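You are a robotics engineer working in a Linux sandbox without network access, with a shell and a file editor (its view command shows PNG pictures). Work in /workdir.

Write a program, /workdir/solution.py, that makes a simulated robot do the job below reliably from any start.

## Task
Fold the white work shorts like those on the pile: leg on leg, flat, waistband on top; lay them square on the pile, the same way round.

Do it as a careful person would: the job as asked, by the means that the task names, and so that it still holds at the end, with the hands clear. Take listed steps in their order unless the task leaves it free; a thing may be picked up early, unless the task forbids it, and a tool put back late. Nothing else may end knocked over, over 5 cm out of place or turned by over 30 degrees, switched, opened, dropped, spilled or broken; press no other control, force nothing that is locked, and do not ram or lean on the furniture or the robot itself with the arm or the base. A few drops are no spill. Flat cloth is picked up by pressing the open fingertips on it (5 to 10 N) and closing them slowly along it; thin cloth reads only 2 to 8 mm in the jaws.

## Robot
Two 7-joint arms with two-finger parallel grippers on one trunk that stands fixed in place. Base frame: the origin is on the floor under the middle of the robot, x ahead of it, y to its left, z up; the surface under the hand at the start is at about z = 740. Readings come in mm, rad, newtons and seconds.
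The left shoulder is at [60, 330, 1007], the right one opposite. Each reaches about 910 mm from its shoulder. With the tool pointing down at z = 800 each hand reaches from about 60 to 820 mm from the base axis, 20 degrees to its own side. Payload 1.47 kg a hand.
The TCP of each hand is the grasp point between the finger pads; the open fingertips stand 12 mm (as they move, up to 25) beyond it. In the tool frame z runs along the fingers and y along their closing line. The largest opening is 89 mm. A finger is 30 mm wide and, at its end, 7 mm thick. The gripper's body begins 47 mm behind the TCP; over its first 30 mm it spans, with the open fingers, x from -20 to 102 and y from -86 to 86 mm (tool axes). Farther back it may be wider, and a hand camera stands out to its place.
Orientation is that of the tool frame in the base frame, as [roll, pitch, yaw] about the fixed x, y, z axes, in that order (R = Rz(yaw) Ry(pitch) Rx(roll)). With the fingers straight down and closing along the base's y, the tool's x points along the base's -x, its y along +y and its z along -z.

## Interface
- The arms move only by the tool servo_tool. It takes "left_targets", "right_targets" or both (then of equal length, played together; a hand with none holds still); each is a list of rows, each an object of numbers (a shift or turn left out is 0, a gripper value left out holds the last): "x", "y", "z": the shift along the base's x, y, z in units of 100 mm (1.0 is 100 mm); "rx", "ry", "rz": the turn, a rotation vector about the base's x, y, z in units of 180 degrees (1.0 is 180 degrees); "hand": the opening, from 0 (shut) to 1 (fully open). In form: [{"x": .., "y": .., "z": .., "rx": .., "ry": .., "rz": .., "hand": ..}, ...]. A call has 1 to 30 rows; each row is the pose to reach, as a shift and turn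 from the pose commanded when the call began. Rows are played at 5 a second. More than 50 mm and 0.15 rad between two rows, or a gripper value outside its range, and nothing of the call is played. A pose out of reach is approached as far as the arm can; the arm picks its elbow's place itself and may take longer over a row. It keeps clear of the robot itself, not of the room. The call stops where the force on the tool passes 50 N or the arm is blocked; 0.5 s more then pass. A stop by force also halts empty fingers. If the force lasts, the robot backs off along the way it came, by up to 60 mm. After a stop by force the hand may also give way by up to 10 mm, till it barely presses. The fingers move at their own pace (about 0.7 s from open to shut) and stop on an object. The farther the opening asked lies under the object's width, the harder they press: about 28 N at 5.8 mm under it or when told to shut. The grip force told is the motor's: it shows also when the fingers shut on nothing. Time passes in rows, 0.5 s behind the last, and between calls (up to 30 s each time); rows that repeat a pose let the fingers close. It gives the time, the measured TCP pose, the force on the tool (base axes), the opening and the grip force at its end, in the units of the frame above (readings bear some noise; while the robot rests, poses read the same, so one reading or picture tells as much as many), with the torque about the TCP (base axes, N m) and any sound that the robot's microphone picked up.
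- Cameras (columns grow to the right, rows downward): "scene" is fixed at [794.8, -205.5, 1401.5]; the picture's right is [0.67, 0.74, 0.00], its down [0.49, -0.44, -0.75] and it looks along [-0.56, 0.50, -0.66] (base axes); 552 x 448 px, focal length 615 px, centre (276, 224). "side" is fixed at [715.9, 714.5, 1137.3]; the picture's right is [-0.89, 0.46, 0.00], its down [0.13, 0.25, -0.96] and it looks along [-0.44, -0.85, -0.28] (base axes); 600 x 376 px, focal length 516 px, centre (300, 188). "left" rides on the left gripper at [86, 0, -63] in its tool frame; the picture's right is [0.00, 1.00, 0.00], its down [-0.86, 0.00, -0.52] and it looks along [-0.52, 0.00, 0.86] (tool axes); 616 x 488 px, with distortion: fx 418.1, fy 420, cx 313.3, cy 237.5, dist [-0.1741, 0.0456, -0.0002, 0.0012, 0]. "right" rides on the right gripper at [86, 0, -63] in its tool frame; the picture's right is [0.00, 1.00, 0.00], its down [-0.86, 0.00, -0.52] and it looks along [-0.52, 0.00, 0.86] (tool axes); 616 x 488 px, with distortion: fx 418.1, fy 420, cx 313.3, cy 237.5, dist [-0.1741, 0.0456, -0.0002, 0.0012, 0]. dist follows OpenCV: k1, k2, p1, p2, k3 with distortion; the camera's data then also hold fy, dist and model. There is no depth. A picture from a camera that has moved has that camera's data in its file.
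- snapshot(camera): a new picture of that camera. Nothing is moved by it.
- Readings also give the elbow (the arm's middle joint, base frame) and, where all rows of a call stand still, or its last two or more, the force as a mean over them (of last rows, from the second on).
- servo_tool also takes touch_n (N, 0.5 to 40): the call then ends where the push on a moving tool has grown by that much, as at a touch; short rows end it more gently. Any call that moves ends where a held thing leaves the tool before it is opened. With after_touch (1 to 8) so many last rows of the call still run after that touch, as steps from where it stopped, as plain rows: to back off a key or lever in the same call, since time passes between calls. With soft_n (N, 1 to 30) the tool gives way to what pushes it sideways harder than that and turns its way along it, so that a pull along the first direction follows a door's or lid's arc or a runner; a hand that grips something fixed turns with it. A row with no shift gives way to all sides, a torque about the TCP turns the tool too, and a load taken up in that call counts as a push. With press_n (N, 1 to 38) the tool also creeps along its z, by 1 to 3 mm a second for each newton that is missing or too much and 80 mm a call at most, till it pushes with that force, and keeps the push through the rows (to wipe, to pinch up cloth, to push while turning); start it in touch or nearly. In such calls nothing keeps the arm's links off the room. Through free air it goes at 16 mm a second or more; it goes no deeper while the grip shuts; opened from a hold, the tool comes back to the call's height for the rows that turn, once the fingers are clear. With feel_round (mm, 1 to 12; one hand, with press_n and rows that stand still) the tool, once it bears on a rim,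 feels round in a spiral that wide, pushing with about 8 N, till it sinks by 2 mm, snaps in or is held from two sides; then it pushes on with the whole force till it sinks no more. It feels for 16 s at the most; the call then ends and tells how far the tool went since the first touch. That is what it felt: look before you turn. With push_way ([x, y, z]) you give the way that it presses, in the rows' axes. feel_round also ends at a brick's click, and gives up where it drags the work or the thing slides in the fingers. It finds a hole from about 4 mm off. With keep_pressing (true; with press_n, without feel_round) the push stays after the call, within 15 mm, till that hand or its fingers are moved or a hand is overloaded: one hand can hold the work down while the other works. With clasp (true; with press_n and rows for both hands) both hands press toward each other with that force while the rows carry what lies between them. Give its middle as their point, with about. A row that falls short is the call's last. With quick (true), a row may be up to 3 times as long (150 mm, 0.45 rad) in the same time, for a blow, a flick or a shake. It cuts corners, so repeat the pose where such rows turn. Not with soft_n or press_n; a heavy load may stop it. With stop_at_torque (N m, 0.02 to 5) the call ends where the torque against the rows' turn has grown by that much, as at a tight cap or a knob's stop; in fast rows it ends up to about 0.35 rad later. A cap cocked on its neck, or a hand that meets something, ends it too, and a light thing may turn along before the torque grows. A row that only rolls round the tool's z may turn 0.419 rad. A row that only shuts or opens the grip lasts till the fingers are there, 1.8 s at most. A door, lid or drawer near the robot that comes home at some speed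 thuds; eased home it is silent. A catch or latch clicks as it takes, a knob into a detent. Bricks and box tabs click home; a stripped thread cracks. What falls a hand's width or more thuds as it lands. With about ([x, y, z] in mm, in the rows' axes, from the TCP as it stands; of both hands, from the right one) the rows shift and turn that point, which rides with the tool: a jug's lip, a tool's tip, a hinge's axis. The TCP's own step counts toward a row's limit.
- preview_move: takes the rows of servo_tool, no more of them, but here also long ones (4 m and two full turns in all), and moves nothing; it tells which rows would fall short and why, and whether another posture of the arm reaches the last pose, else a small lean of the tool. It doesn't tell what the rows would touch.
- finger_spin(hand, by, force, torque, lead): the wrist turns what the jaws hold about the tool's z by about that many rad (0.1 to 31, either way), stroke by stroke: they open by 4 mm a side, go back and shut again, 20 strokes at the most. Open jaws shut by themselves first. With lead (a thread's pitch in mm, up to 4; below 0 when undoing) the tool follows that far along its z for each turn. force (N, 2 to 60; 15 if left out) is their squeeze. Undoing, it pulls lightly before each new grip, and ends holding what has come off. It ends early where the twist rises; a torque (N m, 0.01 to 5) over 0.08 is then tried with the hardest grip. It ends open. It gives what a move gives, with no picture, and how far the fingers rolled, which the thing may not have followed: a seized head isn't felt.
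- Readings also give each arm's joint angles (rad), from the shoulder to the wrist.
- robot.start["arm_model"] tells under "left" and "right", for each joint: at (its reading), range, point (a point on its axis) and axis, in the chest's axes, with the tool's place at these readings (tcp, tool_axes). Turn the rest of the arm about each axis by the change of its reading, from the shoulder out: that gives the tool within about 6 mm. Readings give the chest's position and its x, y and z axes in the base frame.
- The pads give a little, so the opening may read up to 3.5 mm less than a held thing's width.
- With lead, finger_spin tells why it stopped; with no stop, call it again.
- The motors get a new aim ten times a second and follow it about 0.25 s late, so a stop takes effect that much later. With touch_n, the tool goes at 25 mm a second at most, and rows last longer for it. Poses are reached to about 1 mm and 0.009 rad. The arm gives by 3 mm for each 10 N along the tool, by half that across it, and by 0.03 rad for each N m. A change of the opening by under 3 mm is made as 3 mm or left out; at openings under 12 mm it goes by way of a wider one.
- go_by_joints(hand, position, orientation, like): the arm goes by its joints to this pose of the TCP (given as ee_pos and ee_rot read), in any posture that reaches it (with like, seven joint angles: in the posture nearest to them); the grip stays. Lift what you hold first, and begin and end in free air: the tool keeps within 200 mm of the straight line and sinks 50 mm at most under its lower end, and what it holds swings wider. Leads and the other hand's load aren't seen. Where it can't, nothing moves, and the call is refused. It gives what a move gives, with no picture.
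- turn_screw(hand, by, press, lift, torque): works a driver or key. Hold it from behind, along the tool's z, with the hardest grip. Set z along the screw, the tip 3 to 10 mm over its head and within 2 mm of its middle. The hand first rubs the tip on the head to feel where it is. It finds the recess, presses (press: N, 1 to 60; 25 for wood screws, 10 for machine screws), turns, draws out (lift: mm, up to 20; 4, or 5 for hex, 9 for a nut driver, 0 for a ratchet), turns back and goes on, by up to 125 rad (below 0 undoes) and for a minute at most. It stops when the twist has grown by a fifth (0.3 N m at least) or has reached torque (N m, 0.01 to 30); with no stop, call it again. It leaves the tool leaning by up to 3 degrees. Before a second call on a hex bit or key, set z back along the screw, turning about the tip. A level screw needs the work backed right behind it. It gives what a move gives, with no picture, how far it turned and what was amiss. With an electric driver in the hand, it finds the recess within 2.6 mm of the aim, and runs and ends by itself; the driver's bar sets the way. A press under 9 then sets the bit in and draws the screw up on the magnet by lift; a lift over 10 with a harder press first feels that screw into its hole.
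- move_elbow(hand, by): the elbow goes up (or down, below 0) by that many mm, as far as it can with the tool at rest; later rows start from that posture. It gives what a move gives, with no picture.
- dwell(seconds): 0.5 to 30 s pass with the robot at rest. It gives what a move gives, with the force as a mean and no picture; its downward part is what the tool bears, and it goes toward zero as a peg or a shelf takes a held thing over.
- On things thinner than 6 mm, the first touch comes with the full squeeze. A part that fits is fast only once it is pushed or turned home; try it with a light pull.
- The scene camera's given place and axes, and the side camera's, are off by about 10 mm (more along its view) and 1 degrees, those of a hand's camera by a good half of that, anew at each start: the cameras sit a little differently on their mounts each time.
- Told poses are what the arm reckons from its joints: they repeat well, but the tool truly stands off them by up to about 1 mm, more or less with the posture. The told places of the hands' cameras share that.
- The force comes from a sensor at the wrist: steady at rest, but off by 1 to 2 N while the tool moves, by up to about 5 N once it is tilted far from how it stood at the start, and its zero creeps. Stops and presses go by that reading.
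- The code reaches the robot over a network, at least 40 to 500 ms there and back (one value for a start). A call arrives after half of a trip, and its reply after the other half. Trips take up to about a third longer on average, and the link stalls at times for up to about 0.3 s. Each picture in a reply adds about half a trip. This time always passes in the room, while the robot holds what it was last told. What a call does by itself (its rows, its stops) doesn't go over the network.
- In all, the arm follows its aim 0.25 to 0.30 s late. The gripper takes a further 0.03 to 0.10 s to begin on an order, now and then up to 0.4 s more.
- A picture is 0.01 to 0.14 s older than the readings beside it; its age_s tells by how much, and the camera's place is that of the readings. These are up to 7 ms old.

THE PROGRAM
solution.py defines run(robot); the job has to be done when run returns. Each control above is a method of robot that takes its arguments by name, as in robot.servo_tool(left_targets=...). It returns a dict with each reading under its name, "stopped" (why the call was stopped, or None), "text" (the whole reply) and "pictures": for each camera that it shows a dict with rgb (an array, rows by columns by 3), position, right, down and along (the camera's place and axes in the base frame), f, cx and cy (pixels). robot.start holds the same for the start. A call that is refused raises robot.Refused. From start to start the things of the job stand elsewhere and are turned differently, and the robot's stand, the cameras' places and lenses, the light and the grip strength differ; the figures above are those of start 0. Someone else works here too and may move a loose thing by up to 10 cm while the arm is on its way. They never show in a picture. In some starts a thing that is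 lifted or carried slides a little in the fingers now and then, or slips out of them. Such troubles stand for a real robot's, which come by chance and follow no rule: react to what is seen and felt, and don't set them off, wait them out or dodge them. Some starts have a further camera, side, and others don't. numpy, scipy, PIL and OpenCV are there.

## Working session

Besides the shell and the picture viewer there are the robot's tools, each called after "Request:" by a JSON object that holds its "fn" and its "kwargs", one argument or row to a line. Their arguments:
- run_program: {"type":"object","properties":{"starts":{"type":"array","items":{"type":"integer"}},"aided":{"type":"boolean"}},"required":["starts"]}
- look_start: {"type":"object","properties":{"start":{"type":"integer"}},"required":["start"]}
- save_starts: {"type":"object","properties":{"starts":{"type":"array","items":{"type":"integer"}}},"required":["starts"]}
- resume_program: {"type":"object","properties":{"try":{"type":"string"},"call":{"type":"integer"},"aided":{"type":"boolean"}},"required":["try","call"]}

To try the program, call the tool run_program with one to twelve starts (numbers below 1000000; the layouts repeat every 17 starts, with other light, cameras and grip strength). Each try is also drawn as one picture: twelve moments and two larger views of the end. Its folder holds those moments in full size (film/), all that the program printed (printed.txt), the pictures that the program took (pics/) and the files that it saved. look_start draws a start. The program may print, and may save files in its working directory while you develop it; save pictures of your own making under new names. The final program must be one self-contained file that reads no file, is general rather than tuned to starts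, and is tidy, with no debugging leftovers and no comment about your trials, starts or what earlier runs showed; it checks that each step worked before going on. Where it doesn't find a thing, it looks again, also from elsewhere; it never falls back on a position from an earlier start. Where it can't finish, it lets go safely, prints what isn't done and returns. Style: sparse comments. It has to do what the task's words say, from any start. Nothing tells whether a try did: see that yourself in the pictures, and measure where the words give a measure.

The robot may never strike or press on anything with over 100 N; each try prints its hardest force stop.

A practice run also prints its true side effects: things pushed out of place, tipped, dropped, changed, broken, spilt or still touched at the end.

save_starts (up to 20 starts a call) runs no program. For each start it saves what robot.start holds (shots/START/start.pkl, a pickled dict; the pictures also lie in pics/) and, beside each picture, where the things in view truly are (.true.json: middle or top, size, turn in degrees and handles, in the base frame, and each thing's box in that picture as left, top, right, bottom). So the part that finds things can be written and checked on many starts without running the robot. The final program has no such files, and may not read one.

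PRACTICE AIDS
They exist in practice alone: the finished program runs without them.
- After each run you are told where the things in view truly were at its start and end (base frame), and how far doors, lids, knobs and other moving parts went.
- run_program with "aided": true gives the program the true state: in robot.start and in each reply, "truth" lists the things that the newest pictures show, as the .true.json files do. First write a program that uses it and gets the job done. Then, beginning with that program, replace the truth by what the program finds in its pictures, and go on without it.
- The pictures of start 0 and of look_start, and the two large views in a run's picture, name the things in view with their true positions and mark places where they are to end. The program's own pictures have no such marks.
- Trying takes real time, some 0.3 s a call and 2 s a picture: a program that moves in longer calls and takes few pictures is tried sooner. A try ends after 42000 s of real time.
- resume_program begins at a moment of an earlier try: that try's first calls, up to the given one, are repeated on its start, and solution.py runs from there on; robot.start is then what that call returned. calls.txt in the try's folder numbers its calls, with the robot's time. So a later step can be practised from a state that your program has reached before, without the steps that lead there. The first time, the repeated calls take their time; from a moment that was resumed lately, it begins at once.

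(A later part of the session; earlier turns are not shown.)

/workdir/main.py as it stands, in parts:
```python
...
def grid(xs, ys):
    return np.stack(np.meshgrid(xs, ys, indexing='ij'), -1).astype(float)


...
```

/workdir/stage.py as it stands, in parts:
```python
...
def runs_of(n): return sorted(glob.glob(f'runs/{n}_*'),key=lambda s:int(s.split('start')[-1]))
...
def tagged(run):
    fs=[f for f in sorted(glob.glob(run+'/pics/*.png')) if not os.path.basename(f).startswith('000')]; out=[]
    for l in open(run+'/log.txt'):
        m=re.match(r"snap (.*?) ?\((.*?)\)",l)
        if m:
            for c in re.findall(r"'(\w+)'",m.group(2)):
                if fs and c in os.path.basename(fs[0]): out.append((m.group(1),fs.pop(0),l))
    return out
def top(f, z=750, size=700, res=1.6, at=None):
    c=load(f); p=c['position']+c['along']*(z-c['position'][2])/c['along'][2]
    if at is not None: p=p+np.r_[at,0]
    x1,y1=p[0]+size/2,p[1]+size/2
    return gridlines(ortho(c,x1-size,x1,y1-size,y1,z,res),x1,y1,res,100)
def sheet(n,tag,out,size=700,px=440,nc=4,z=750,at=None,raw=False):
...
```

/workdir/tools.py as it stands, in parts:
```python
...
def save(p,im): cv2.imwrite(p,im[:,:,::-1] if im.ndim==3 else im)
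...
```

Request:
{"fn": "run_program", "kwargs": {
  "starts": [2,8,16,11,13,14,1,7,0,3,15,6],
  "aided": true
}}

```text
start 2: the program ran to its end; ended at 150 s after 84 calls; force stops 0; side effects: none; picture: runs/008_start2/film.png
truly, at the start (base frame, mm): white work shorts middle [531.0, 196.0, 773.0], its own corners (two of the hem, then the upper outer ends) [[482.0, 198.0, 741.0], [507.0, 83.0, 741.0], [617.0, 87.0, 745.0], [618.0, 238.0, 743.0]], the middle of its top edge [564.0, 124.0, 741.0], 19% lying open; folded white work shorts middle [509.0, 604.0, 764.0], turned -110.0 degrees; guide rod middle [480.0, -420.0, 772.0], turned -90.0 degrees; press roller middle [420.0, -420.0, 772.0], turned -90.0 degrees; folded white work shorts middle [514.0, 618.0, 748.0], turned -113.0 degrees; roller rest middle [445.0, -420.0, 758.0], turned -90.0 degrees; ribbed paste roller middle [350.0, -420.0, 772.0], turned -90.0 degrees
truly, at the end (base frame, mm): white work shorts middle [508.0, -99.0, 748.0], its own corners (two of the hem, then the upper outer ends) [[293.0, -250.0, 766.0], [288.0, -268.0, 750.0], [746.0, -133.0, 744.0], [706.0, -166.0, 756.0]], the middle of its top edge [736.0, 12.0, 764.0], 48% lying open; ribbed paste roller middle [350.0, -420.0, 772.0], turned -90.0 degrees; press roller middle [420.0, -420.0, 772.0], turned -90.0 degrees; guide rod middle [480.0, -420.0, 772.0], turned -90.0 degrees; roller rest middle [445.0, -420.0, 758.0], turned -90.0 degrees; roll spindle middle [540.0, -427.0, 772.0], turned -90.0 degrees; folded white work shorts middle [509.0, 604.0, 764.0], turned -110.0 degrees
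Not done: the legs do not lie on each other.

start 8: the program crashed; ended at 68 s after 38 calls; force stops 0; side effects: shorts is still touched; picture: runs/008_start8/film.png
truly, at the start (base frame, mm): white work shorts middle [477.0, 183.0, 773.0], its own corners (two of the hem, then the upper outer ends) [[437.0, 211.0, 741.0], [396.0, 101.0, 741.0], [490.0, 44.0, 745.0], [573.0, 171.0, 743.0]], the middle of its top edge [466.0, 104.0, 741.0], 19% lying open; folded white work shorts middle [508.0, 662.0, 764.0], turned -70.0 degrees; folded white work shorts middle [496.0, 672.0, 748.0], turned -73.0 degrees; guide rod middle [430.0, -320.0, 772.0], turned -90.0 degrees
truly, at the end (base frame, mm): white work shorts middle [291.0, 161.0, 1037.0], its own corners (two of the hem, then the upper outer ends) [[263.0, 314.0, 800.0], [244.0, -52.0, 794.0], [260.0, -18.0, 1241.0], [260.0, 284.0, 1230.0]], the middle of its top edge [339.0, 142.0, 1229.0], 15% lying open
Traceback (most recent call last):
  File "solution.py", line 770, in run
    _run(_Robot(robot))
    ~~~~^^^^^^^^^^^^^^^
  File "solution.py", line 716, in run
    print('overhang', job.attempt())
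                      ~~~~~~~~~~~^^
  File "solution.py", line 737, in g
    r = fn(*a, **k); _log('=', fn.__name__, _fmt(r)); return r
  File "solution.py", line 704, in attempt
    inner, outer = self.measure_half(self.fold_leg_on_leg(*self.spread()))
                                                           ~~~~~~~~~~~^^
  File "solution.py", line 737, in g
    r = fn(*a, **k); _log('=', fn.__name__, _fmt(r)); return r
  File "solution.py", line 580, in spread
    waist, hems, frame, short = self.measure_flat(self.lay_flat(yaws))
                                                  ~~~~~~~~~~~~~^^^^^^
  File "solution.py", line 737, in g
    r = fn(*a, **k); _log('=', fn.__name__, _fmt(r)); return r
  File "solution.py", line 545, in lay_flat
    arms.carry(both(455, 1205, half, .1), both(240, 965, half), both(15, 762, half))
    ~~~~~~~~~~^^^^^^^^^^^^^^^^^^^^^^^^^^^^^^^^^^^^^^^^^^^^^^^^^^^^^^^^^^^^^^^^^^^^^^
  File "solution.py", line 341, in carry
    done = self.move(*goals, **options)
  File "solution.py", line 335, in move
    self.state = self.robot.servo_tool(**targets, **options)
                 ~~~~~~~~~~~~~~~~~~~~~^^^^^^^^^^^^^^^^^^^^^^
  File "solution.py", line 750, in call
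    s.n += 1; r = getattr(s.r, name)(**k); tag = _STACK[-1] if _STACK else ''
                  ~~~~~~~~~~~~~~~~~~^^^^^
Refused: row 1 steps farther than a row can; nothing moved

start 16: the program ran to its end; ended at 187 s after 97 calls; force stops 0; side effects: none; picture: runs/008_start16/film.png
truly, at the start (base frame, mm): white work shorts middle [616.0, 178.0, 773.0], its own corners (two of the hem, then the upper outer ends) [[572.0, 200.0, 741.0], [548.0, 85.0, 741.0], [651.0, 44.0, 745.0], [712.0, 182.0, 743.0]], the middle of its top edge [617.0, 99.0, 741.0], 19% lying open; folded white work shorts middle [535.0, 704.0, 764.0], turned -73.0 degrees; folded white work shorts middle [525.0, 712.0, 748.0], turned -75.0 degrees; ribbed paste roller middle [400.0, -320.0, 772.0], turned -90.0 degrees; press roller middle [470.0, -320.0, 772.0], turned -90.0 degrees; guide rod middle [530.0, -320.0, 772.0], turned -90.0 degrees
truly, at the end (base frame, mm): white work shorts middle [556.0, 138.0, 746.0], its own corners (two of the hem, then the upper outer ends) [[371.0, 374.0, 750.0], [382.0, -49.0, 742.0], [793.0, -32.0, 751.0], [774.0, 315.0, 750.0]], the middle of its top edge [778.0, 142.0, 742.0], 83% lying open; ribbed paste roller middle [400.0, -320.0, 772.0], turned -90.0 degrees; press roller middle [470.0, -320.0, 772.0], turned -90.0 degrees; guide rod middle [530.0, -320.0, 772.0], turned -90.0 degrees; paster frame middle [525.0, -570.0, 791.0], turned -90.0 degrees; roller rest middle [495.0, -320.0, 758.0], turned -90.0 degrees; roll spindle middle [590.0, -327.0, 772.0], turned -90.0 degrees
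Not done: the shorts did not lie flat.

start 11: the program ran to its end; ended at 173 s after 76 calls; force stops 0; side effects: none; picture: runs/008_start11/film.png
truly, at the start (base frame, mm): white work shorts middle [568.0, -193.0, 773.0], its own corners (two of the hem, then the upper outer ends) [[520.0, -183.0, 741.0], [528.0, -301.0, 741.0], [637.0, -313.0, 745.0], [660.0, -163.0, 743.0]], the middle of its top edge [591.0, -269.0, 741.0], 19% lying open; ribbed paste roller middle [400.0, -720.0, 772.0], turned -90.0 degrees; press roller middle [470.0, -720.0, 772.0], turned -90.0 degrees; guide rod middle [530.0, -720.0, 772.0], turned -90.0 degrees
truly, at the end (base frame, mm): white work shorts middle [494.0, 9.0, 745.0], its own corners (two of the hem, then the upper outer ends) [[345.0, 5.0, 749.0], [261.0, -19.0, 599.0], [569.0, -13.0, 744.0], [786.0, 25.0, 752.0]], the middle of its top edge [622.0, 33.0, 742.0], 47% lying open; lid middle [5.0, 688.0, 1070.0], turned -16.0 degrees
Not done: the cloth slipped out of the fingers.

start 13: the program ran to its end; ended at 201 s after 96 calls; force stops 0; side effects: none; picture: runs/008_start13/film.png
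truly, at the start (base frame, mm): white work shorts middle [589.0, -6.0, 773.0], its own corners (two of the hem, then the upper outer ends) [[540.0, -3.0, 741.0], [562.0, -118.0, 741.0], [672.0, -117.0, 745.0], [677.0, 34.0, 743.0]], the middle of its top edge [621.0, -79.0, 741.0], 19% lying open; folded white work shorts middle [614.0, 336.0, 764.0], turned -95.0 degrees; folded white work shorts middle [606.0, 342.0, 748.0], turned -98.0 degrees
truly, at the end (base frame, mm): white work shorts middle [622.0, -123.0, 749.0], its own corners (two of the hem, then the upper outer ends) [[387.0, 25.0, 755.0], [374.0, -360.0, 755.0], [837.0, -305.0, 745.0], [811.0, 41.0, 746.0]], the middle of its top edge [814.0, -117.0, 741.0], 75% lying open; ribbed paste roller middle [450.0, -570.0, 772.0], turned -90.0 degrees; press roller middle [520.0, -570.0, 772.0], turned -90.0 degrees; roller rest middle [545.0, -570.0, 758.0], turned -90.0 degrees; guide rod middle [580.0, -570.0, 772.0], turned -90.0 degrees
Not done: the shorts did not lie flat.

start 14: the program crashed; ended at 72 s after 46 calls; force stops 0; side effects: shorts is still touched; picture: runs/008_start14/film.png
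truly, at the start (base frame, mm): white work shorts middle [505.0, -5.0, 773.0], its own corners (two of the hem, then the upper outer ends) [[466.0, 23.0, 741.0], [422.0, -86.0, 741.0], [516.0, -144.0, 745.0], [601.0, -19.0, 743.0]], the middle of its top edge [493.0, -84.0, 741.0], 19% lying open
truly, at the end (base frame, mm): white work shorts middle [255.0, -44.0, 1007.0], its own corners (two of the hem, then the upper outer ends) [[260.0, -233.0, 1043.0], [254.0, 77.0, 1194.0], [239.0, 80.0, 800.0], [238.0, -129.0, 786.0]], the middle of its top edge [308.0, -18.0, 826.0], 14% lying open
Traceback (most recent call last):
  File "solution.py", line 770, in run
    _run(_Robot(robot))
    ~~~~^^^^^^^^^^^^^^^
  File "solution.py", line 716, in run
    print('overhang', job.attempt())
                      ~~~~~~~~~~~^^
  File "solution.py", line 737, in g
    r = fn(*a, **k); _log('=', fn.__name__, _fmt(r)); return r
  File "solution.py", line 704, in attempt
    inner, outer = self.measure_half(self.fold_leg_on_leg(*self.spread()))
                                                           ~~~~~~~~~~~^^
  File "solution.py", line 737, in g
    r = fn(*a, **k); _log('=', fn.__name__, _fmt(r)); return r
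  File "solution.py", line 580, in spread
    waist, hems, frame, short = self.measure_flat(self.lay_flat(yaws))
                                                  ~~~~~~~~~~~~~^^^^^^
  File "solution.py", line 737, in g
    r = fn(*a, **k); _log('=', fn.__name__, _fmt(r)); return r
  File "solution.py", line 543, in lay_flat
    arms.move(both(480, 1245, 195, .2), step=5, touch_n=5)
    ~~~~~~~~~^^^^^^^^^^^^^^^^^^^^^^^^^^^^^^^^^^^^^^^^^^^^^
  File "solution.py", line 335, in move
    self.state = self.robot.servo_tool(**targets, **options)
                 ~~~~~~~~~~~~~~~~~~~~~^^^^^^^^^^^^^^^^^^^^^^
  File "solution.py", line 750, in call
    s.n += 1; r = getattr(s.r, name)(**k); tag = _STACK[-1] if _STACK else ''
                  ~~~~~~~~~~~~~~~~~~^^^^^
Refused: row 1 steps farther than a row can; nothing moved

start 1: the program ran to its end; ended at 202 s after 97 calls; force stops 0; side effects: none; picture: runs/008_start1/film.png
truly, at the start (base frame, mm): white work shorts middle [505.0, 107.0, 773.0], its own corners (two of the hem, then the upper outer ends) [[456.0, 110.0, 741.0], [478.0, -6.0, 741.0], [588.0, -5.0, 745.0], [593.0, 146.0, 743.0]], the middle of its top edge [537.0, 34.0, 741.0], 19% lying open; guide rod middle [430.0, -470.0, 772.0], turned -90.0 degrees; press roller middle [370.0, -470.0, 772.0], turned -90.0 degrees; roller rest middle [395.0, -470.0, 758.0], turned -90.0 degrees; folded white work shorts middle [517.0, 533.0, 764.0], turned -74.0 degrees; ribbed paste roller middle [300.0, -470.0, 772.0], turned -90.0 degrees
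truly, at the end (base frame, mm): white work shorts middle [501.0, 9.0, 746.0], its own corners (two of the hem, then the upper outer ends) [[319.0, 201.0, 741.0], [297.0, -216.0, 741.0], [733.0, -174.0, 746.0], [712.0, 180.0, 747.0]], the middle of its top edge [721.0, 10.0, 742.0], 86% lying open; press roller middle [370.0, -470.0, 772.0], turned -90.0 degrees; guide rod middle [430.0, -470.0, 772.0], turned -90.0 degrees; ribbed paste roller middle [300.0, -470.0, 772.0], turned -90.0 degrees; roller rest middle [395.0, -470.0, 758.0], turned -90.0 degrees; roll spindle middle [490.0, -477.0, 772.0], turned -90.0 degrees; folded white work shorts middle [517.0, 533.0, 764.0], turned -74.0 degrees; folded white work shorts middle [508.0, 541.0, 748.0], turned -77.0 degrees
Not done: the shorts did not lie flat.

start 7: the program ran to its end; ended at 180 s after 95 calls; force stops 0; side effects: none; picture: runs/008_start7/film.png
truly, at the start (base frame, mm): white work shorts middle [511.0, 100.0, 773.0], its own corners (two of the hem, then the upper outer ends) [[470.0, 126.0, 741.0], [432.0, 15.0, 741.0], [528.0, -38.0, 745.0], [607.0, 91.0, 743.0]], the middle of its top edge [502.0, 20.0, 741.0], 19% lying open; folded white work shorts middle [596.0, 423.0, 764.0], turned -75.0 degrees; folded white work shorts middle [588.0, 430.0, 748.0], turned -77.0 degrees
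truly, at the end (base frame, mm): white work shorts middle [504.0, -36.0, 747.0], its own corners (two of the hem, then the upper outer ends) [[267.0, 122.0, 762.0], [322.0, -264.0, 741.0], [739.0, -215.0, 753.0], [718.0, 138.0, 751.0]], the middle of its top edge [724.0, -30.0, 741.0], 80% lying open; ribbed paste roller middle [350.0, -470.0, 772.0], turned -90.0 degrees; press roller middle [420.0, -470.0, 772.0], turned -90.0 degrees; guide rod middle [480.0, -470.0, 772.0], turned -90.0 degrees; roller rest middle [445.0, -470.0, 758.0], turned -90.0 degrees; roll spindle middle [540.0, -477.0, 772.0], turned -90.0 degrees; folded white work shorts middle [596.0, 423.0, 764.0], turned -75.0 degrees
Not done: the shorts did not lie flat.

start 0: the program ran to its end; ended at 184 s after 102 calls; force stops 0; side effects: none; picture: runs/008_start0/film.png
truly, at the start (base frame, mm): white work shorts middle [481.0, 145.0, 773.0], its own corners (two of the hem, then the upper outer ends) [[438.0, 168.0, 741.0], [410.0, 54.0, 741.0], [511.0, 9.0, 745.0], [578.0, 145.0, 743.0]], the middle of its top edge [480.0, 65.0, 741.0], 19% lying open; folded white work shorts middle [506.0, 550.0, 764.0], turned -86.0 degrees; folded white work shorts middle [499.0, 550.0, 748.0], turned -88.0 degrees; guide rod middle [430.0, -420.0, 772.0], turned -90.0 degrees; press roller middle [370.0, -420.0, 772.0], turned -90.0 degrees; roller rest middle [395.0, -420.0, 758.0], turned -90.0 degrees; ribbed paste roller middle [300.0, -420.0, 772.0], turned -90.0 degrees; roll spindle middle [490.0, -427.0, 772.0], turned -90.0 degrees
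truly, at the end (base frame, mm): white work shorts middle [505.0, 29.0, 748.0], its own corners (two of the hem, then the upper outer ends) [[349.0, 253.0, 753.0], [280.0, -216.0, 754.0], [733.0, -145.0, 745.0], [711.0, 203.0, 752.0]], the middle of its top edge [720.0, 49.0, 742.0], 78% lying open; press roller middle [370.0, -420.0, 772.0], turned -90.0 degrees; guide rod middle [430.0, -420.0, 772.0], turned -90.0 degrees; ribbed paste roller middle [300.0, -420.0, 772.0], turned -90.0 degrees; roll spindle middle [490.0, -427.0, 772.0], turned -90.0 degrees; roller rest middle [395.0, -420.0, 758.0], turned -90.0 degrees; folded white work shorts middle [506.0, 550.0, 764.0], turned -86.0 degrees; folded white work shorts middle [499.0, 550.0, 748.0], turned -88.0 degrees; paster frame middle [425.0, -670.0, 791.0], turned -90.0 degrees
Not done: the shorts did not lie flat.

start 3: the program crashed; ended at 92 s after 42 calls; force stops 0; side effects: shorts is still touched; picture: runs/008_start3/film.png
truly, at the start (base frame, mm): white work shorts middle [542.0, -174.0, 773.0], its own corners (two of the hem, then the upper outer ends) [[498.0, -155.0, 741.0], [480.0, -271.0, 741.0], [585.0, -306.0, 745.0], [639.0, -165.0, 743.0]], the middle of its top edge [549.0, -253.0, 741.0], 19% lying open; press roller middle [420.0, -670.0, 772.0], turned -90.0 degrees; ribbed paste roller middle [350.0, -670.0, 772.0], turned -90.0 degrees; guide rod middle [480.0, -670.0, 772.0], turned -90.0 degrees; folded white work shorts middle [575.0, 303.0, 764.0], turned -99.0 degrees; roller rest middle [445.0, -670.0, 758.0], turned -90.0 degrees
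truly, at the end (base frame, mm): white work shorts middle [228.0, -246.0, 1074.0], its own corners (two of the hem, then the upper outer ends) [[298.0, -297.0, 1030.0], [291.0, -13.0, 1128.0], [218.0, -212.0, 846.0], [279.0, -408.0, 982.0]], the middle of its top edge [185.0, -350.0, 924.0], 20% lying open
Traceback (most recent call last):
  File "solution.py", line 770, in run
    _run(_Robot(robot))
    ~~~~^^^^^^^^^^^^^^^
  File "solution.py", line 716, in run
    print('overhang', job.attempt())
                      ~~~~~~~~~~~^^
  File "solution.py", line 737, in g
    r = fn(*a, **k); _log('=', fn.__name__, _fmt(r)); return r
  File "solution.py", line 704, in attempt
    inner, outer = self.measure_half(self.fold_leg_on_leg(*self.spread()))
                                                           ~~~~~~~~~~~^^
  File "solution.py", line 737, in g
    r = fn(*a, **k); _log('=', fn.__name__, _fmt(r)); return r
  File "solution.py", line 580, in spread
    waist, hems, frame, short = self.measure_flat(self.lay_flat(yaws))
                                                  ~~~~~~~~~~~~~^^^^^^
  File "solution.py", line 737, in g
    r = fn(*a, **k); _log('=', fn.__name__, _fmt(r)); return r
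  File "solution.py", line 543, in lay_flat
    arms.move(both(480, 1245, 195, .2), step=5, touch_n=5)
    ~~~~~~~~~^^^^^^^^^^^^^^^^^^^^^^^^^^^^^^^^^^^^^^^^^^^^^
  File "solution.py", line 335, in move
    self.state = self.robot.servo_tool(**targets, **options)
                 ~~~~~~~~~~~~~~~~~~~~~^^^^^^^^^^^^^^^^^^^^^^
  File "solution.py", line 750, in call
    s.n += 1; r = getattr(s.r, name)(**k); tag = _STACK[-1] if _STACK else ''
                  ~~~~~~~~~~~~~~~~~~^^^^^
Refused: row 1 steps farther than a row can; nothing moved

start 15: the program ran to its end; ended at 80 s after 45 calls; force stops 0; side effects: none; picture: runs/008_start15/film.png
truly, at the start (base frame, mm): white work shorts middle [540.0, 254.0, 773.0], its own corners (two of the hem, then the upper outer ends) [[492.0, 245.0, 741.0], [541.0, 138.0, 741.0], [648.0, 166.0, 745.0], [616.0, 314.0, 743.0]], the middle of its top edge [588.0, 190.0, 741.0], 19% lying open; folded white work shorts middle [493.0, 601.0, 764.0], turned -90.0 degrees; folded white work shorts middle [484.0, 600.0, 748.0], turned -93.0 degrees
truly, at the end (base frame, mm): white work shorts middle [504.0, 198.0, 762.0], its own corners (two of the hem, then the upper outer ends) [[434.0, -11.0, 749.0], [634.0, 406.0, 742.0], [572.0, 65.0, 757.0], [403.0, 102.0, 741.0]], the middle of its top edge [559.0, 165.0, 741.0], 35% lying open; ribbed paste roller middle [350.0, -320.0, 772.0], turned -90.0 degrees; press roller middle [420.0, -320.0, 772.0], turned -90.0 degrees; guide rod middle [480.0, -320.0, 772.0], turned -90.0 degrees; paster frame middle [475.0, -570.0, 791.0], turned -90.0 degrees; roll spindle middle [540.0, -327.0, 772.0], turned -90.0 degrees; roller rest middle [445.0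, -320.0, 758.0], turned -90.0 degrees; folded white work shorts middle [493.0, 601.0, 764.0], turned -90.0 degrees
Not done: the second corner of the waistband was not found.

start 6: the program ran to its end; ended at 88 s after 44 calls; force stops 0; side effects: none; picture: runs/008_start6/film.png
truly, at the start (base frame, mm): white work shorts middle [424.0, 67.0, 773.0], its own corners (two of the hem, then the upper outer ends) [[377.0, 78.0, 741.0], [378.0, -39.0, 741.0], [487.0, -57.0, 745.0], [518.0, 91.0, 743.0]], the middle of its top edge [443.0, -11.0, 741.0], 19% lying open; folded white work shorts middle [435.0, 399.0, 764.0], turned -72.0 degrees; folded white work shorts middle [424.0, 408.0, 748.0], turned -74.0 degrees
truly, at the end (base frame, mm): white work shorts middle [514.0, -108.0, 751.0], its own corners (two of the hem, then the upper outer ends) [[237.0, 1.0, 743.0], [617.0, 109.0, 743.0], [734.0, -276.0, 763.0], [397.0, -321.0, 753.0]], the middle of its top edge [587.0, -305.0, 743.0], 61% lying open; press roller middle [370.0, -520.0, 772.0], turned -90.0 degrees; guide rod middle [430.0, -520.0, 772.0], turned -90.0 degrees; ribbed paste roller middle [300.0, -520.0, 772.0], turned -90.0 degrees; folded white work shorts middle [435.0, 399.0, 764.0], turned -72.0 degrees; roller rest middle [395.0, -520.0, 758.0], turned -90.0 degrees; folded white work shorts middle [424.0, 408.0, 748.0], turned -74.0 degrees; roll spindle middle [490.0, -527.0, 772.0], turned -90.0 degrees
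Not done: the shorts did not open.
```

```bash
cd /workdir; for k in 2 8 16 11 13 14 1 7 0 3 15 6; do echo "=== $k"; grep "^variant\|^= \|   !" runs/008_start$k/log.txt | grep -v "take None\|locate_\|survey\|waist_corners\|= lay_flat" | cut -c1-260; done | head -230
```

```text
=== 2
variant TOE 0.7
variant TUG False
= table_edge 250.0
= mount_error [5.27, 1.42, -4.01, -3.32, 1.38, 0.28]
= mount_error [3.35, 0.52, -10.42, 1.67, 1.52, -1.72]
= table_edge 246.0
= find_pile [[505.31, 600.8, -0.35], 0.95]
= find_pile [[568.64, 203.01, -0.03], 0.3]
= find_pile [[505.87, 603.4, -0.35], 0.98]
= inspect [[1.05, [628.83, 244.93], [-0.85, 0.53], [-0.49, -0.87]], [0.56, [628.83, 244.93], [-0.49, -0.87], [-0.85, 0.53]]]
= inspect []
= inspect [[1.44, [628.57, 245.26], [-0.83, 0.56], [-0.48, -0.88]], [0.68, [628.57, 245.26], [-0.48, -0.88], [-0.83, 0.56]]]
= take_first_corner 0.84
= take_second_corner 0.0
= measure_flat [{left: [730.62, 194.64], right: [739.37, -151.21]}, {left: [285.74, 281.98], right: [268.44, -219.02]}, [[1.0, 0.03], [-0.03, 1.0]], 36.13]
= measure_flat [{left: [744.12, 209.71], right: [738.55, -148.68]}, {left: [276.22, 300.6], right: [284.07, -252.98]}, [[1.0, -0.02], [0.02, 1.0]], 2.19]
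= spread [{left: [744.12, 209.71], right: [738.55, -148.68]}, {left: [276.22, 300.6], right: [284.07, -252.98]}, [[1.0, -0.02], [0.02, 1.0]]]
= flip None
= flip None
= fold_leg_on_leg [504.18, -105.81]
= TROUBLE measure_half the legs do not lie on each other
= TROUBLE attempt the legs do not lie on each other
= let_go None
=== 8
variant TOE 0.35
variant TUG True
= table_edge 196.0
= mount_error [2.88, -1.66, -2.68, -2.61, 2.35, -1.32]
= mount_error [-5.53, -0.74, -13.02, -1.61, 0.72, -3.33]
= table_edge 192.0
= find_pile [[504.3, 658.15, 0.33], 0.98]
= find_pile [[520.92, 180.11, -0.23], 0.22]
= find_pile [[504.26, 658.88, 0.34], 0.98]
= inspect [[0.57, [585.59, 171.88], [-0.42, 0.91], [-0.88, -0.48]], [0.33, [585.59, 171.88], [-0.88, -0.48], [-0.42, 0.91]]]
= inspect [[0.22, [365.16, 143.05], [0.92, 0.4], [0.11, -0.99]], [0.02, [365.16, 143.05], [0.11, -0.99], [0.92, 0.4]]]
= inspect [[0.94, [585.35, 171.54], [-0.39, 0.92], [-0.88, -0.47]], [0.52, [585.35, 171.54], [-0.88, -0.47], [-0.39, 0.92]]]
= take_first_corner 3.97
= take_second_corner -0.0
   ! left hand out of reach, approached as far as the arm can: row 5 (row 5: the arm would meet the robot's body; short by 1.0 mm and 0.14 rad)
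   ! the left forearm leant on something, up to 6 N
=== 16
variant TOE 0
variant TUG False
= table_edge 298.0
= mount_error [-3.03, -4.04, -3.78, -6.4, -5.4, 0.65]
= mount_error [0.08, 1.57, 12.76, -0.0, -0.79, -3.91]
= table_edge 296.0
= find_pile [[533.61, 700.2, 0.29], 0.95]
= find_pile [[647.94, 162.49, -0.39], 0.28]
= find_pile [[533.11, 702.53, 0.29], 0.98]
= inspect [[1.67, [725.36, 184.7], [-0.55, 0.84], [-0.8, -0.6]], [0.52, [725.36, 184.7], [-0.8, -0.6], [-0.55, 0.84]]]
= inspect [[0.4, [720.07, 84.98], [-0.22, 0.98], [-0.87, -0.5]], [0.31, [720.07, 84.98], [-0.87, -0.5], [-0.22, 0.98]]]
= inspect [[0.2, [498.91, 107.31], [-0.26, 0.96], [0.72, 0.7]], [0.0, [498.91, 107.31], [0.72, 0.7], [-0.26, 0.96]]]
= inspect [[1.69, [725.36, 184.42], [-0.53, 0.85], [-0.81, -0.59]], [0.65, [725.36, 184.42], [-0.81, -0.59], [-0.53, 0.85]]]
= take_first_corner 0.82
= take_second_corner -0.0
= measure_flat [{left: [788.33, 301.77], right: [787.66, -45.14]}, {left: [323.43, 378.01], right: [345.15, -75.75]}, [[1.0, -0.0], [0.0, 1.0]], 60.07]
= measure_flat [{left: [788.63, 311.16], right: [790.07, -40.5]}, {left: [342.32, 376.64], right: [326.95, -71.74]}, [[1.0, 0.0], [-0.0, 1.0]], 59.82]
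= measure_flat [{left: [784.47, 317.82], right: [792.68, -33.7]}, {left: [357.33, 389.14], right: [327.0, -75.57]}, [[1.0, 0.02], [-0.02, 1.0]], 58.2]
= measure_flat [{left: [786.24, 316.04], right: [791.27, -35.53]}, {left: [367.23, 389.16], right: [322.93, -68.18]}, [[1.0, 0.01], [-0.01, 1.0]], 63.25]
= TROUBLE spread the shorts did not lie flat
= TROUBLE attempt the shorts did not lie flat
= let_go None
=== 11
variant TOE 0.7
variant TUG False
= table_edge 298.0
= mount_error [4.65, 2.26, 5.47, -1.31, 0.76, 0.17]
= mount_error [-3.46, 0.42, -6.66, -0.86, -0.25, -0.45]
= table_edge 296.0
= find_pile [[631.38, 322.82, -0.17], 0.68]
= find_pile [[600.54, -183.4, -0.13], 0.29]
= find_pile [[633.45, 321.48, -0.17], 0.99]
= inspect [[1.34, [469.63, -288.62], [-0.51, 0.86], [0.96, 0.29]], [0.06, [469.63, -288.62], [0.96, 0.29], [-0.51, 0.86]]]
= inspect [[1.44, [670.67, -157.08], [-0.74, 0.67], [-0.58, -0.82]], [0.15, [670.67, -157.08], [-0.58, -0.82], [-0.74, 0.67]]]
= inspect [[1.78, [670.96, -157.12], [-0.77, 0.64], [-0.62, -0.79]], [0.1, [670.96, -157.12], [-0.62, -0.79], [-0.77, 0.64]]]
= take_first_corner 0.8
= take_second_corner -0.0
= measure_flat [{left: [787.82, 18.5], right: [789.04, -335.95]}, {left: [334.38, 80.01], right: [328.53, -398.73]}, [[1.0, 0.0], [-0.0, 1.0]], 26.59]
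= measure_flat [{left: [792.44, 38.72], right: [776.57, -328.8]}, {left: [359.18, 97.48], right: [318.78, -399.59]}, [[1.0, -0.04], [0.04, 1.0]], 41.05]
= TROUBLE lay_flat the cloth slipped out of the fingers
= TROUBLE spread the cloth slipped out of the fingers
= TROUBLE attempt the cloth slipped out of the fingers
= let_go None
=== 13
variant TOE 0.7
variant TUG False
= table_edge 340.0
= mount_error [-1.55, 3.13, -1.01, 4.41, 0.03, -2.05]
= mount_error [-0.43, -3.47, 4.77, 4.61, -4.34, 3.65]
= table_edge 346.0
= find_pile [[608.85, 337.28, -0.1], 0.74]
= find_pile [[628.91, -3.99, -0.31], 0.27]
= find_pile [[611.67, 336.68, -0.1], 0.98]
= inspect [[1.05, [688.75, 42.79], [-0.84, 0.54], [-0.51, -0.86]], [0.28, [688.75, 42.79], [-0.51, -0.86], [-0.84, 0.54]]]
= inspect [[0.08, [516.83, -97.33], [0.56, -0.83], [0.6, 0.8]], [0.07, [516.83, -97.33], [0.6, 0.8], [0.56, -0.83]]]
= inspect [[1.7, [688.7, 42.55], [-0.81, 0.58], [-0.5, -0.87]], [0.24, [688.7, 42.55], [-0.5, -0.87], [-0.81, 0.58]]]
= take_first_corner 0.83
= take_second_corner 0.01
= measure_flat [{left: [840.24, 33.81], right: [839.22, -315.05]}, {left: [392.95, 119.52], right: [430.6, -373.53]}, [[1.0, -0.0], [0.0, 1.0]], 41.55]
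= measure_flat [{left: [837.47, 46.11], right: [839.6, -307.19]}, {left: [394.39, 163.67], right: [426.95, -388.78]}, [[1.0, 0.01], [-0.01, 1.0]], 36.86]
= measure_flat [{left: [835.55, 43.68], right: [842.29, -307.5]}, {left: [421.01, 90.0], right: [383.86, -399.43]}, [[1.0, 0.02], [-0.02, 1.0]], 36.43]
= measure_flat [{left: [836.14, 43.86], right: [842.08, -308.76]}, {left: [375.34, 37.66], right: [372.44, -376.02]}, [[1.0, 0.02], [-0.02, 1.0]], 87.1]
= TROUBLE spread the shorts did not lie flat
= TROUBLE attempt the shorts did not lie flat
= let_go None
=== 14
variant TOE 0.7
variant TUG False
= table_edge 250.0
= mount_error [0.75, 1.37, -1.23, -4.49, 1.89, 5.33]
= mount_error [2.1, -2.88, 5.91, -2.82, -0.81, 1.68]
= table_edge 244.0
= find_pile [[575.18, 459.52, 0.03], 0.9]
= find_pile [[537.75, -15.55, -0.54], 0.29]
= find_pile [[577.44, 461.53, 0.03], 1.0]
= inspect [[1.85, [614.23, -16.38], [-0.37, 0.93], [-0.9, -0.45]], [0.58, [614.23, -16.38], [-0.9, -0.45], [-0.37, 0.93]]]
= inspect [[1.95, [376.74, -49.65], [-0.09, 1.0], [1.0, 0.01]], [0.05, [376.74, -49.65], [1.0, 0.01], [-0.09, 1.0]]]
= inspect [[0.03, [377.51, -54.13], [-0.09, 1.0], [0.71, 0.7]], [0.0, [377.51, -54.13], [0.71, 0.7], [-0.09, 1.0]]]
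= inspect [[2.05, [614.17, -16.0], [-0.36, 0.93], [-0.89, -0.46]], [0.5, [614.17, -16.0], [-0.89, -0.46], [-0.36, 0.93]]]
= inspect [[2.12, [377.3, -50.33], [-0.09, 1.0], [0.98, 0.18]], [0.02, [377.3, -50.33], [0.98, 0.18], [-0.09, 1.0]]]
= inspect [[1.28, [376.43, -48.93], [-0.06, 1.0], [0.99, -0.14]], [0.14, [376.43, -48.93], [0.99, -0.14], [-0.06, 1.0]]]
= take_first_corner 2.26
= take_second_corner -0.0
   ! left hand out of reach, approached as far as the arm can: row 8 (row 8: the arm would meet the robot's body; short by 0.0 mm and 0.052 rad)
=== 1
variant TOE 0.35
variant TUG True
= table_edge 196.0
= mount_error [-6.7, 2.04, 1.12, 0.42, 2.44, -4.25]
= mount_error [-0.09, 3.11, -0.44, -2.65, -1.67, 0.07]
= table_edge 192.0
= find_pile [[510.75, 529.62, 0.29], 0.99]
= find_pile [[537.85, 107.25, -0.0], 0.28]
= find_pile [[512.56, 531.56, 0.28], 1.0]
= inspect [[1.73, [601.99, 153.77], [-0.82, 0.58], [-0.49, -0.87]], [0.43, [601.99, 153.77], [-0.49, -0.87], [-0.82, 0.58]]]
= inspect [[1.22, [419.76, -0.49], [-0.61, 0.79], [0.86, 0.51]], [0.0, [419.76, -0.49], [0.86, 0.51], [-0.61, 0.79]]]
= inspect [[0.4, [528.58, 232.93], [0.28, -0.96], [-0.98, -0.18]], [0.19, [528.58, 232.93], [-0.98, -0.18], [0.28, -0.96]]]
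= inspect [[1.69, [601.99, 153.51], [-0.82, 0.57], [-0.5, -0.87]], [0.53, [601.99, 153.51], [-0.5, -0.87], [-0.82, 0.57]]]
= take_first_corner 0.82
= take_second_corner 0.01
= measure_flat [{left: [728.62, 164.64], right: [730.65, -181.98]}, {left: [277.16, 256.24], right: [273.79, -209.78]}, [[1.0, 0.01], [-0.01, 1.0]], 66.56]
= measure_flat [{left: [737.5, 176.7], right: [733.07, -174.78]}, {left: [330.87, 253.51], right: [292.48, -251.42]}, [[1.0, -0.01], [0.01, 1.0]], 42.44]
= measure_flat [{left: [730.83, 177.03], right: [734.3, -175.3]}, {left: [267.02, 205.9], right: [294.02, -244.66]}, [[1.0, 0.01], [-0.01, 1.0]], 55.39]
= measure_flat [{left: [732.66, 184.73], right: [732.75, -173.62]}, {left: [275.31, 201.31], right: [288.22, -231.06]}, [[1.0, 0.0], [-0.0, 1.0]], 69.13]
= TROUBLE spread the shorts did not lie flat
= TROUBLE attempt the shorts did not lie flat
= let_go None
=== 7
variant TOE 0.35
variant TUG False
= table_edge 248.0
= mount_error [0.51, 1.4, -6.84, -2.81, 0.69, -2.67]
= mount_error [-0.11, -0.04, -8.73, 3.55, 0.93, -1.01]
= table_edge 244.0
= find_pile [[590.85, 420.58, 0.27], 0.89]
= find_pile [[543.14, 86.26, -0.48], 0.29]
= find_pile [[593.36, 422.1, 0.26], 1.0]
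= inspect [[0.8, [619.47, 92.74], [-0.41, 0.91], [-0.86, -0.51]], [0.47, [619.47, 92.74], [-0.86, -0.51], [-0.41, 0.91]]]
= inspect []
= inspect [[1.17, [619.52, 93.1], [-0.42, 0.91], [-0.86, -0.51]], [0.48, [619.52, 93.1], [-0.86, -0.51], [-0.42, 0.91]]]
= take_first_corner 0.83
= take_second_corner -0.0
= measure_flat [{left: [731.71, 128.5], right: [731.8, -225.51]}, {left: [270.78, 213.38], right: [299.59, -239.59]}, [[1.0, 0.0], [-0.0, 1.0]], 74.02]
= measure_flat [{left: [740.76, 145.39], right: [738.1, -214.12]}, {left: [276.3, 235.63], right: [284.82, -229.8]}, [[1.0, -0.01], [0.01, 1.0]], 66.2]
= measure_flat [{left: [733.7, 147.52], right: [738.5, -215.7]}, {left: [284.12, 177.4], right: [310.94, -278.22]}, [[1.0, 0.01], [-0.01, 1.0]], 47.56]
= measure_flat [{left: [736.7, 144.56], right: [739.06, -215.79]}, {left: [280.85, 174.68], right: [270.92, -235.5]}, [[1.0, 0.01], [-0.01, 1.0]], 68.17]
= TROUBLE spread the shorts did not lie flat
= TROUBLE attempt the shorts did not lie flat
= let_go None
=== 0
variant TOE 0.7
variant TUG True
= table_edge 190.0
= mount_error [-1.4, 2.87, 15.89, 2.07, 5.19, 2.24]
= mount_error [-0.96, -3.55, -2.61, 0.04, 0.73, -2.27]
= table_edge 194.0
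= find_pile [[503.19, 546.75, 0.07], 0.99]
= find_pile [[515.29, 134.09, -0.38], 0.29]
= find_pile [[504.05, 548.22, 0.07], 1.0]
= inspect [[1.05, [590.71, 146.14], [-0.51, 0.86], [-0.82, -0.57]], [0.45, [590.71, 146.14], [-0.82, -0.57], [-0.51, 0.86]]]
= inspect []
= inspect [[0.82, [590.76, 146.3], [-0.52, 0.86], [-0.82, -0.58]], [0.44, [590.76, 146.3], [-0.82, -0.58], [-0.52, 0.86]]]
= take_first_corner 0.82
= take_second_corner 0.01
= measure_flat [{left: [726.79, 194.34], right: [734.27, -155.8]}, {left: [280.9, 270.73], right: [280.99, -196.92]}, [[1.0, 0.02], [-0.02, 1.0]], 58.46]
= measure_flat [{left: [729.5, 206.7], right: [733.93, -144.94]}, {left: [288.06, 263.4], right: [275.94, -206.93]}, [[1.0, 0.01], [-0.01, 1.0]], 32.96]
= measure_flat [{left: [730.86, 204.21], right: [733.74, -143.59]}, {left: [296.32, 234.31], right: [271.3, -228.64]}, [[1.0, 0.01], [-0.01, 1.0]], 57.4]
= measure_flat [{left: [734.41, 202.76], right: [738.15, -145.42]}, {left: [299.71, 234.36], right: [278.09, -230.72]}, [[1.0, 0.01], [-0.01, 1.0]], 54.63]
= TROUBLE spread the shorts did not lie flat
= TROUBLE attempt the shorts did not lie flat
= let_go None
=== 3
variant TOE 0
variant TUG False
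= table_edge 248.0
= mount_error [3.49, 3.77, -4.76, -1.11, 1.21, -0.08]
= mount_error [6.23, 1.08, 2.21, 1.45, -1.77, -1.64]
= table_edge 246.0
= find_pile [[570.68, 303.25, -0.16], 0.84]
= find_pile [[585.08, -177.49, -0.63], 0.28]
= find_pile [[573.16, 301.59, -0.17], 1.0]
= inspect [[1.26, [651.37, -161.82], [-0.58, 0.82], [-0.76, -0.65]], [0.56, [651.37, -161.82], [-0.76, -0.65], [-0.58, 0.82]]]
= inspect [[1.83, [427.05, -247.77], [-0.35, 0.94], [0.99, 0.17]], [0.01, [427.05, -247.77], [0.99, 0.17], [-0.35, 0.94]]]
= inspect [[1.65, [427.13, -247.74], [-0.33, 0.94], [0.99, 0.15]], [0.02, [427.13, -247.74], [0.99, 0.15], [-0.33, 0.94]]]
= take_first_corner 2.27
= take_second_corner -0.0
   ! left hand out of reach, approached as far as the arm can: row 6 (row 6: the arm would meet the robot's body; short by 1.0 mm and 0.07 rad)
=== 15
variant TOE 0
variant TUG False
= table_edge 246.0
= mount_error [3.77, 1.15, -0.47, -1.64, 3.34, 2.69]
= mount_error [-1.32, 1.78, -5.84, 4.8, -5.74, -2.44]
= table_edge 246.0
= find_pile [[489.4, 598.09, 0.01], 0.93]
= find_pile [[570.03, 266.77, 0.2], 0.27]
= find_pile [[489.1, 599.51, -0.0], 0.96]
= inspect [[1.58, [483.65, 128.74], [-0.78, 0.62], [0.77, 0.64]], [0.04, [483.65, 128.74], [0.77, 0.64], [-0.78, 0.62]]]
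= inspect [[1.42, [624.27, 323.36], [-0.94, 0.34], [-0.26, -0.96]], [0.31, [624.27, 323.36], [-0.26, -0.96], [-0.94, 0.34]]]
= inspect [[1.38, [483.57, 128.61], [-0.79, 0.61], [0.78, 0.63]], [0.02, [483.57, 128.61], [0.78, 0.63], [-0.79, 0.61]]]
= take_first_corner 2.24
= TROUBLE take_second_corner the second corner of the waistband was not found
= TROUBLE spread the second corner of the waistband was not found
= TROUBLE attempt the second corner of the waistband was not found
= let_go None
=== 6
variant TOE 0
variant TUG False
```

```bash
cd /workdir && python -c "
from stage import *
sheet('008','inspect','pics/s1.png',px=260,nc=7,raw=True)
ims=[]
for r in runs_of('008'):
    fs=[f for t,f,l in tagged(r) if t=='measure_flat'][1::2]
    for f in fs:
        im=top(f,748,760,760/320,(50,0)); cv2.putText(im,r.split('_')[-1]+' '+os.path.basename(f)[:3],(60,50),0,.6,(255,0,255),2); ims.append(im)
save('pics/s2.png',grid(ims,6))
sheet('008','take_second_corner','pics/s3.png',px=380,nc=5,raw=True)
"
```

```text
(no output)
```

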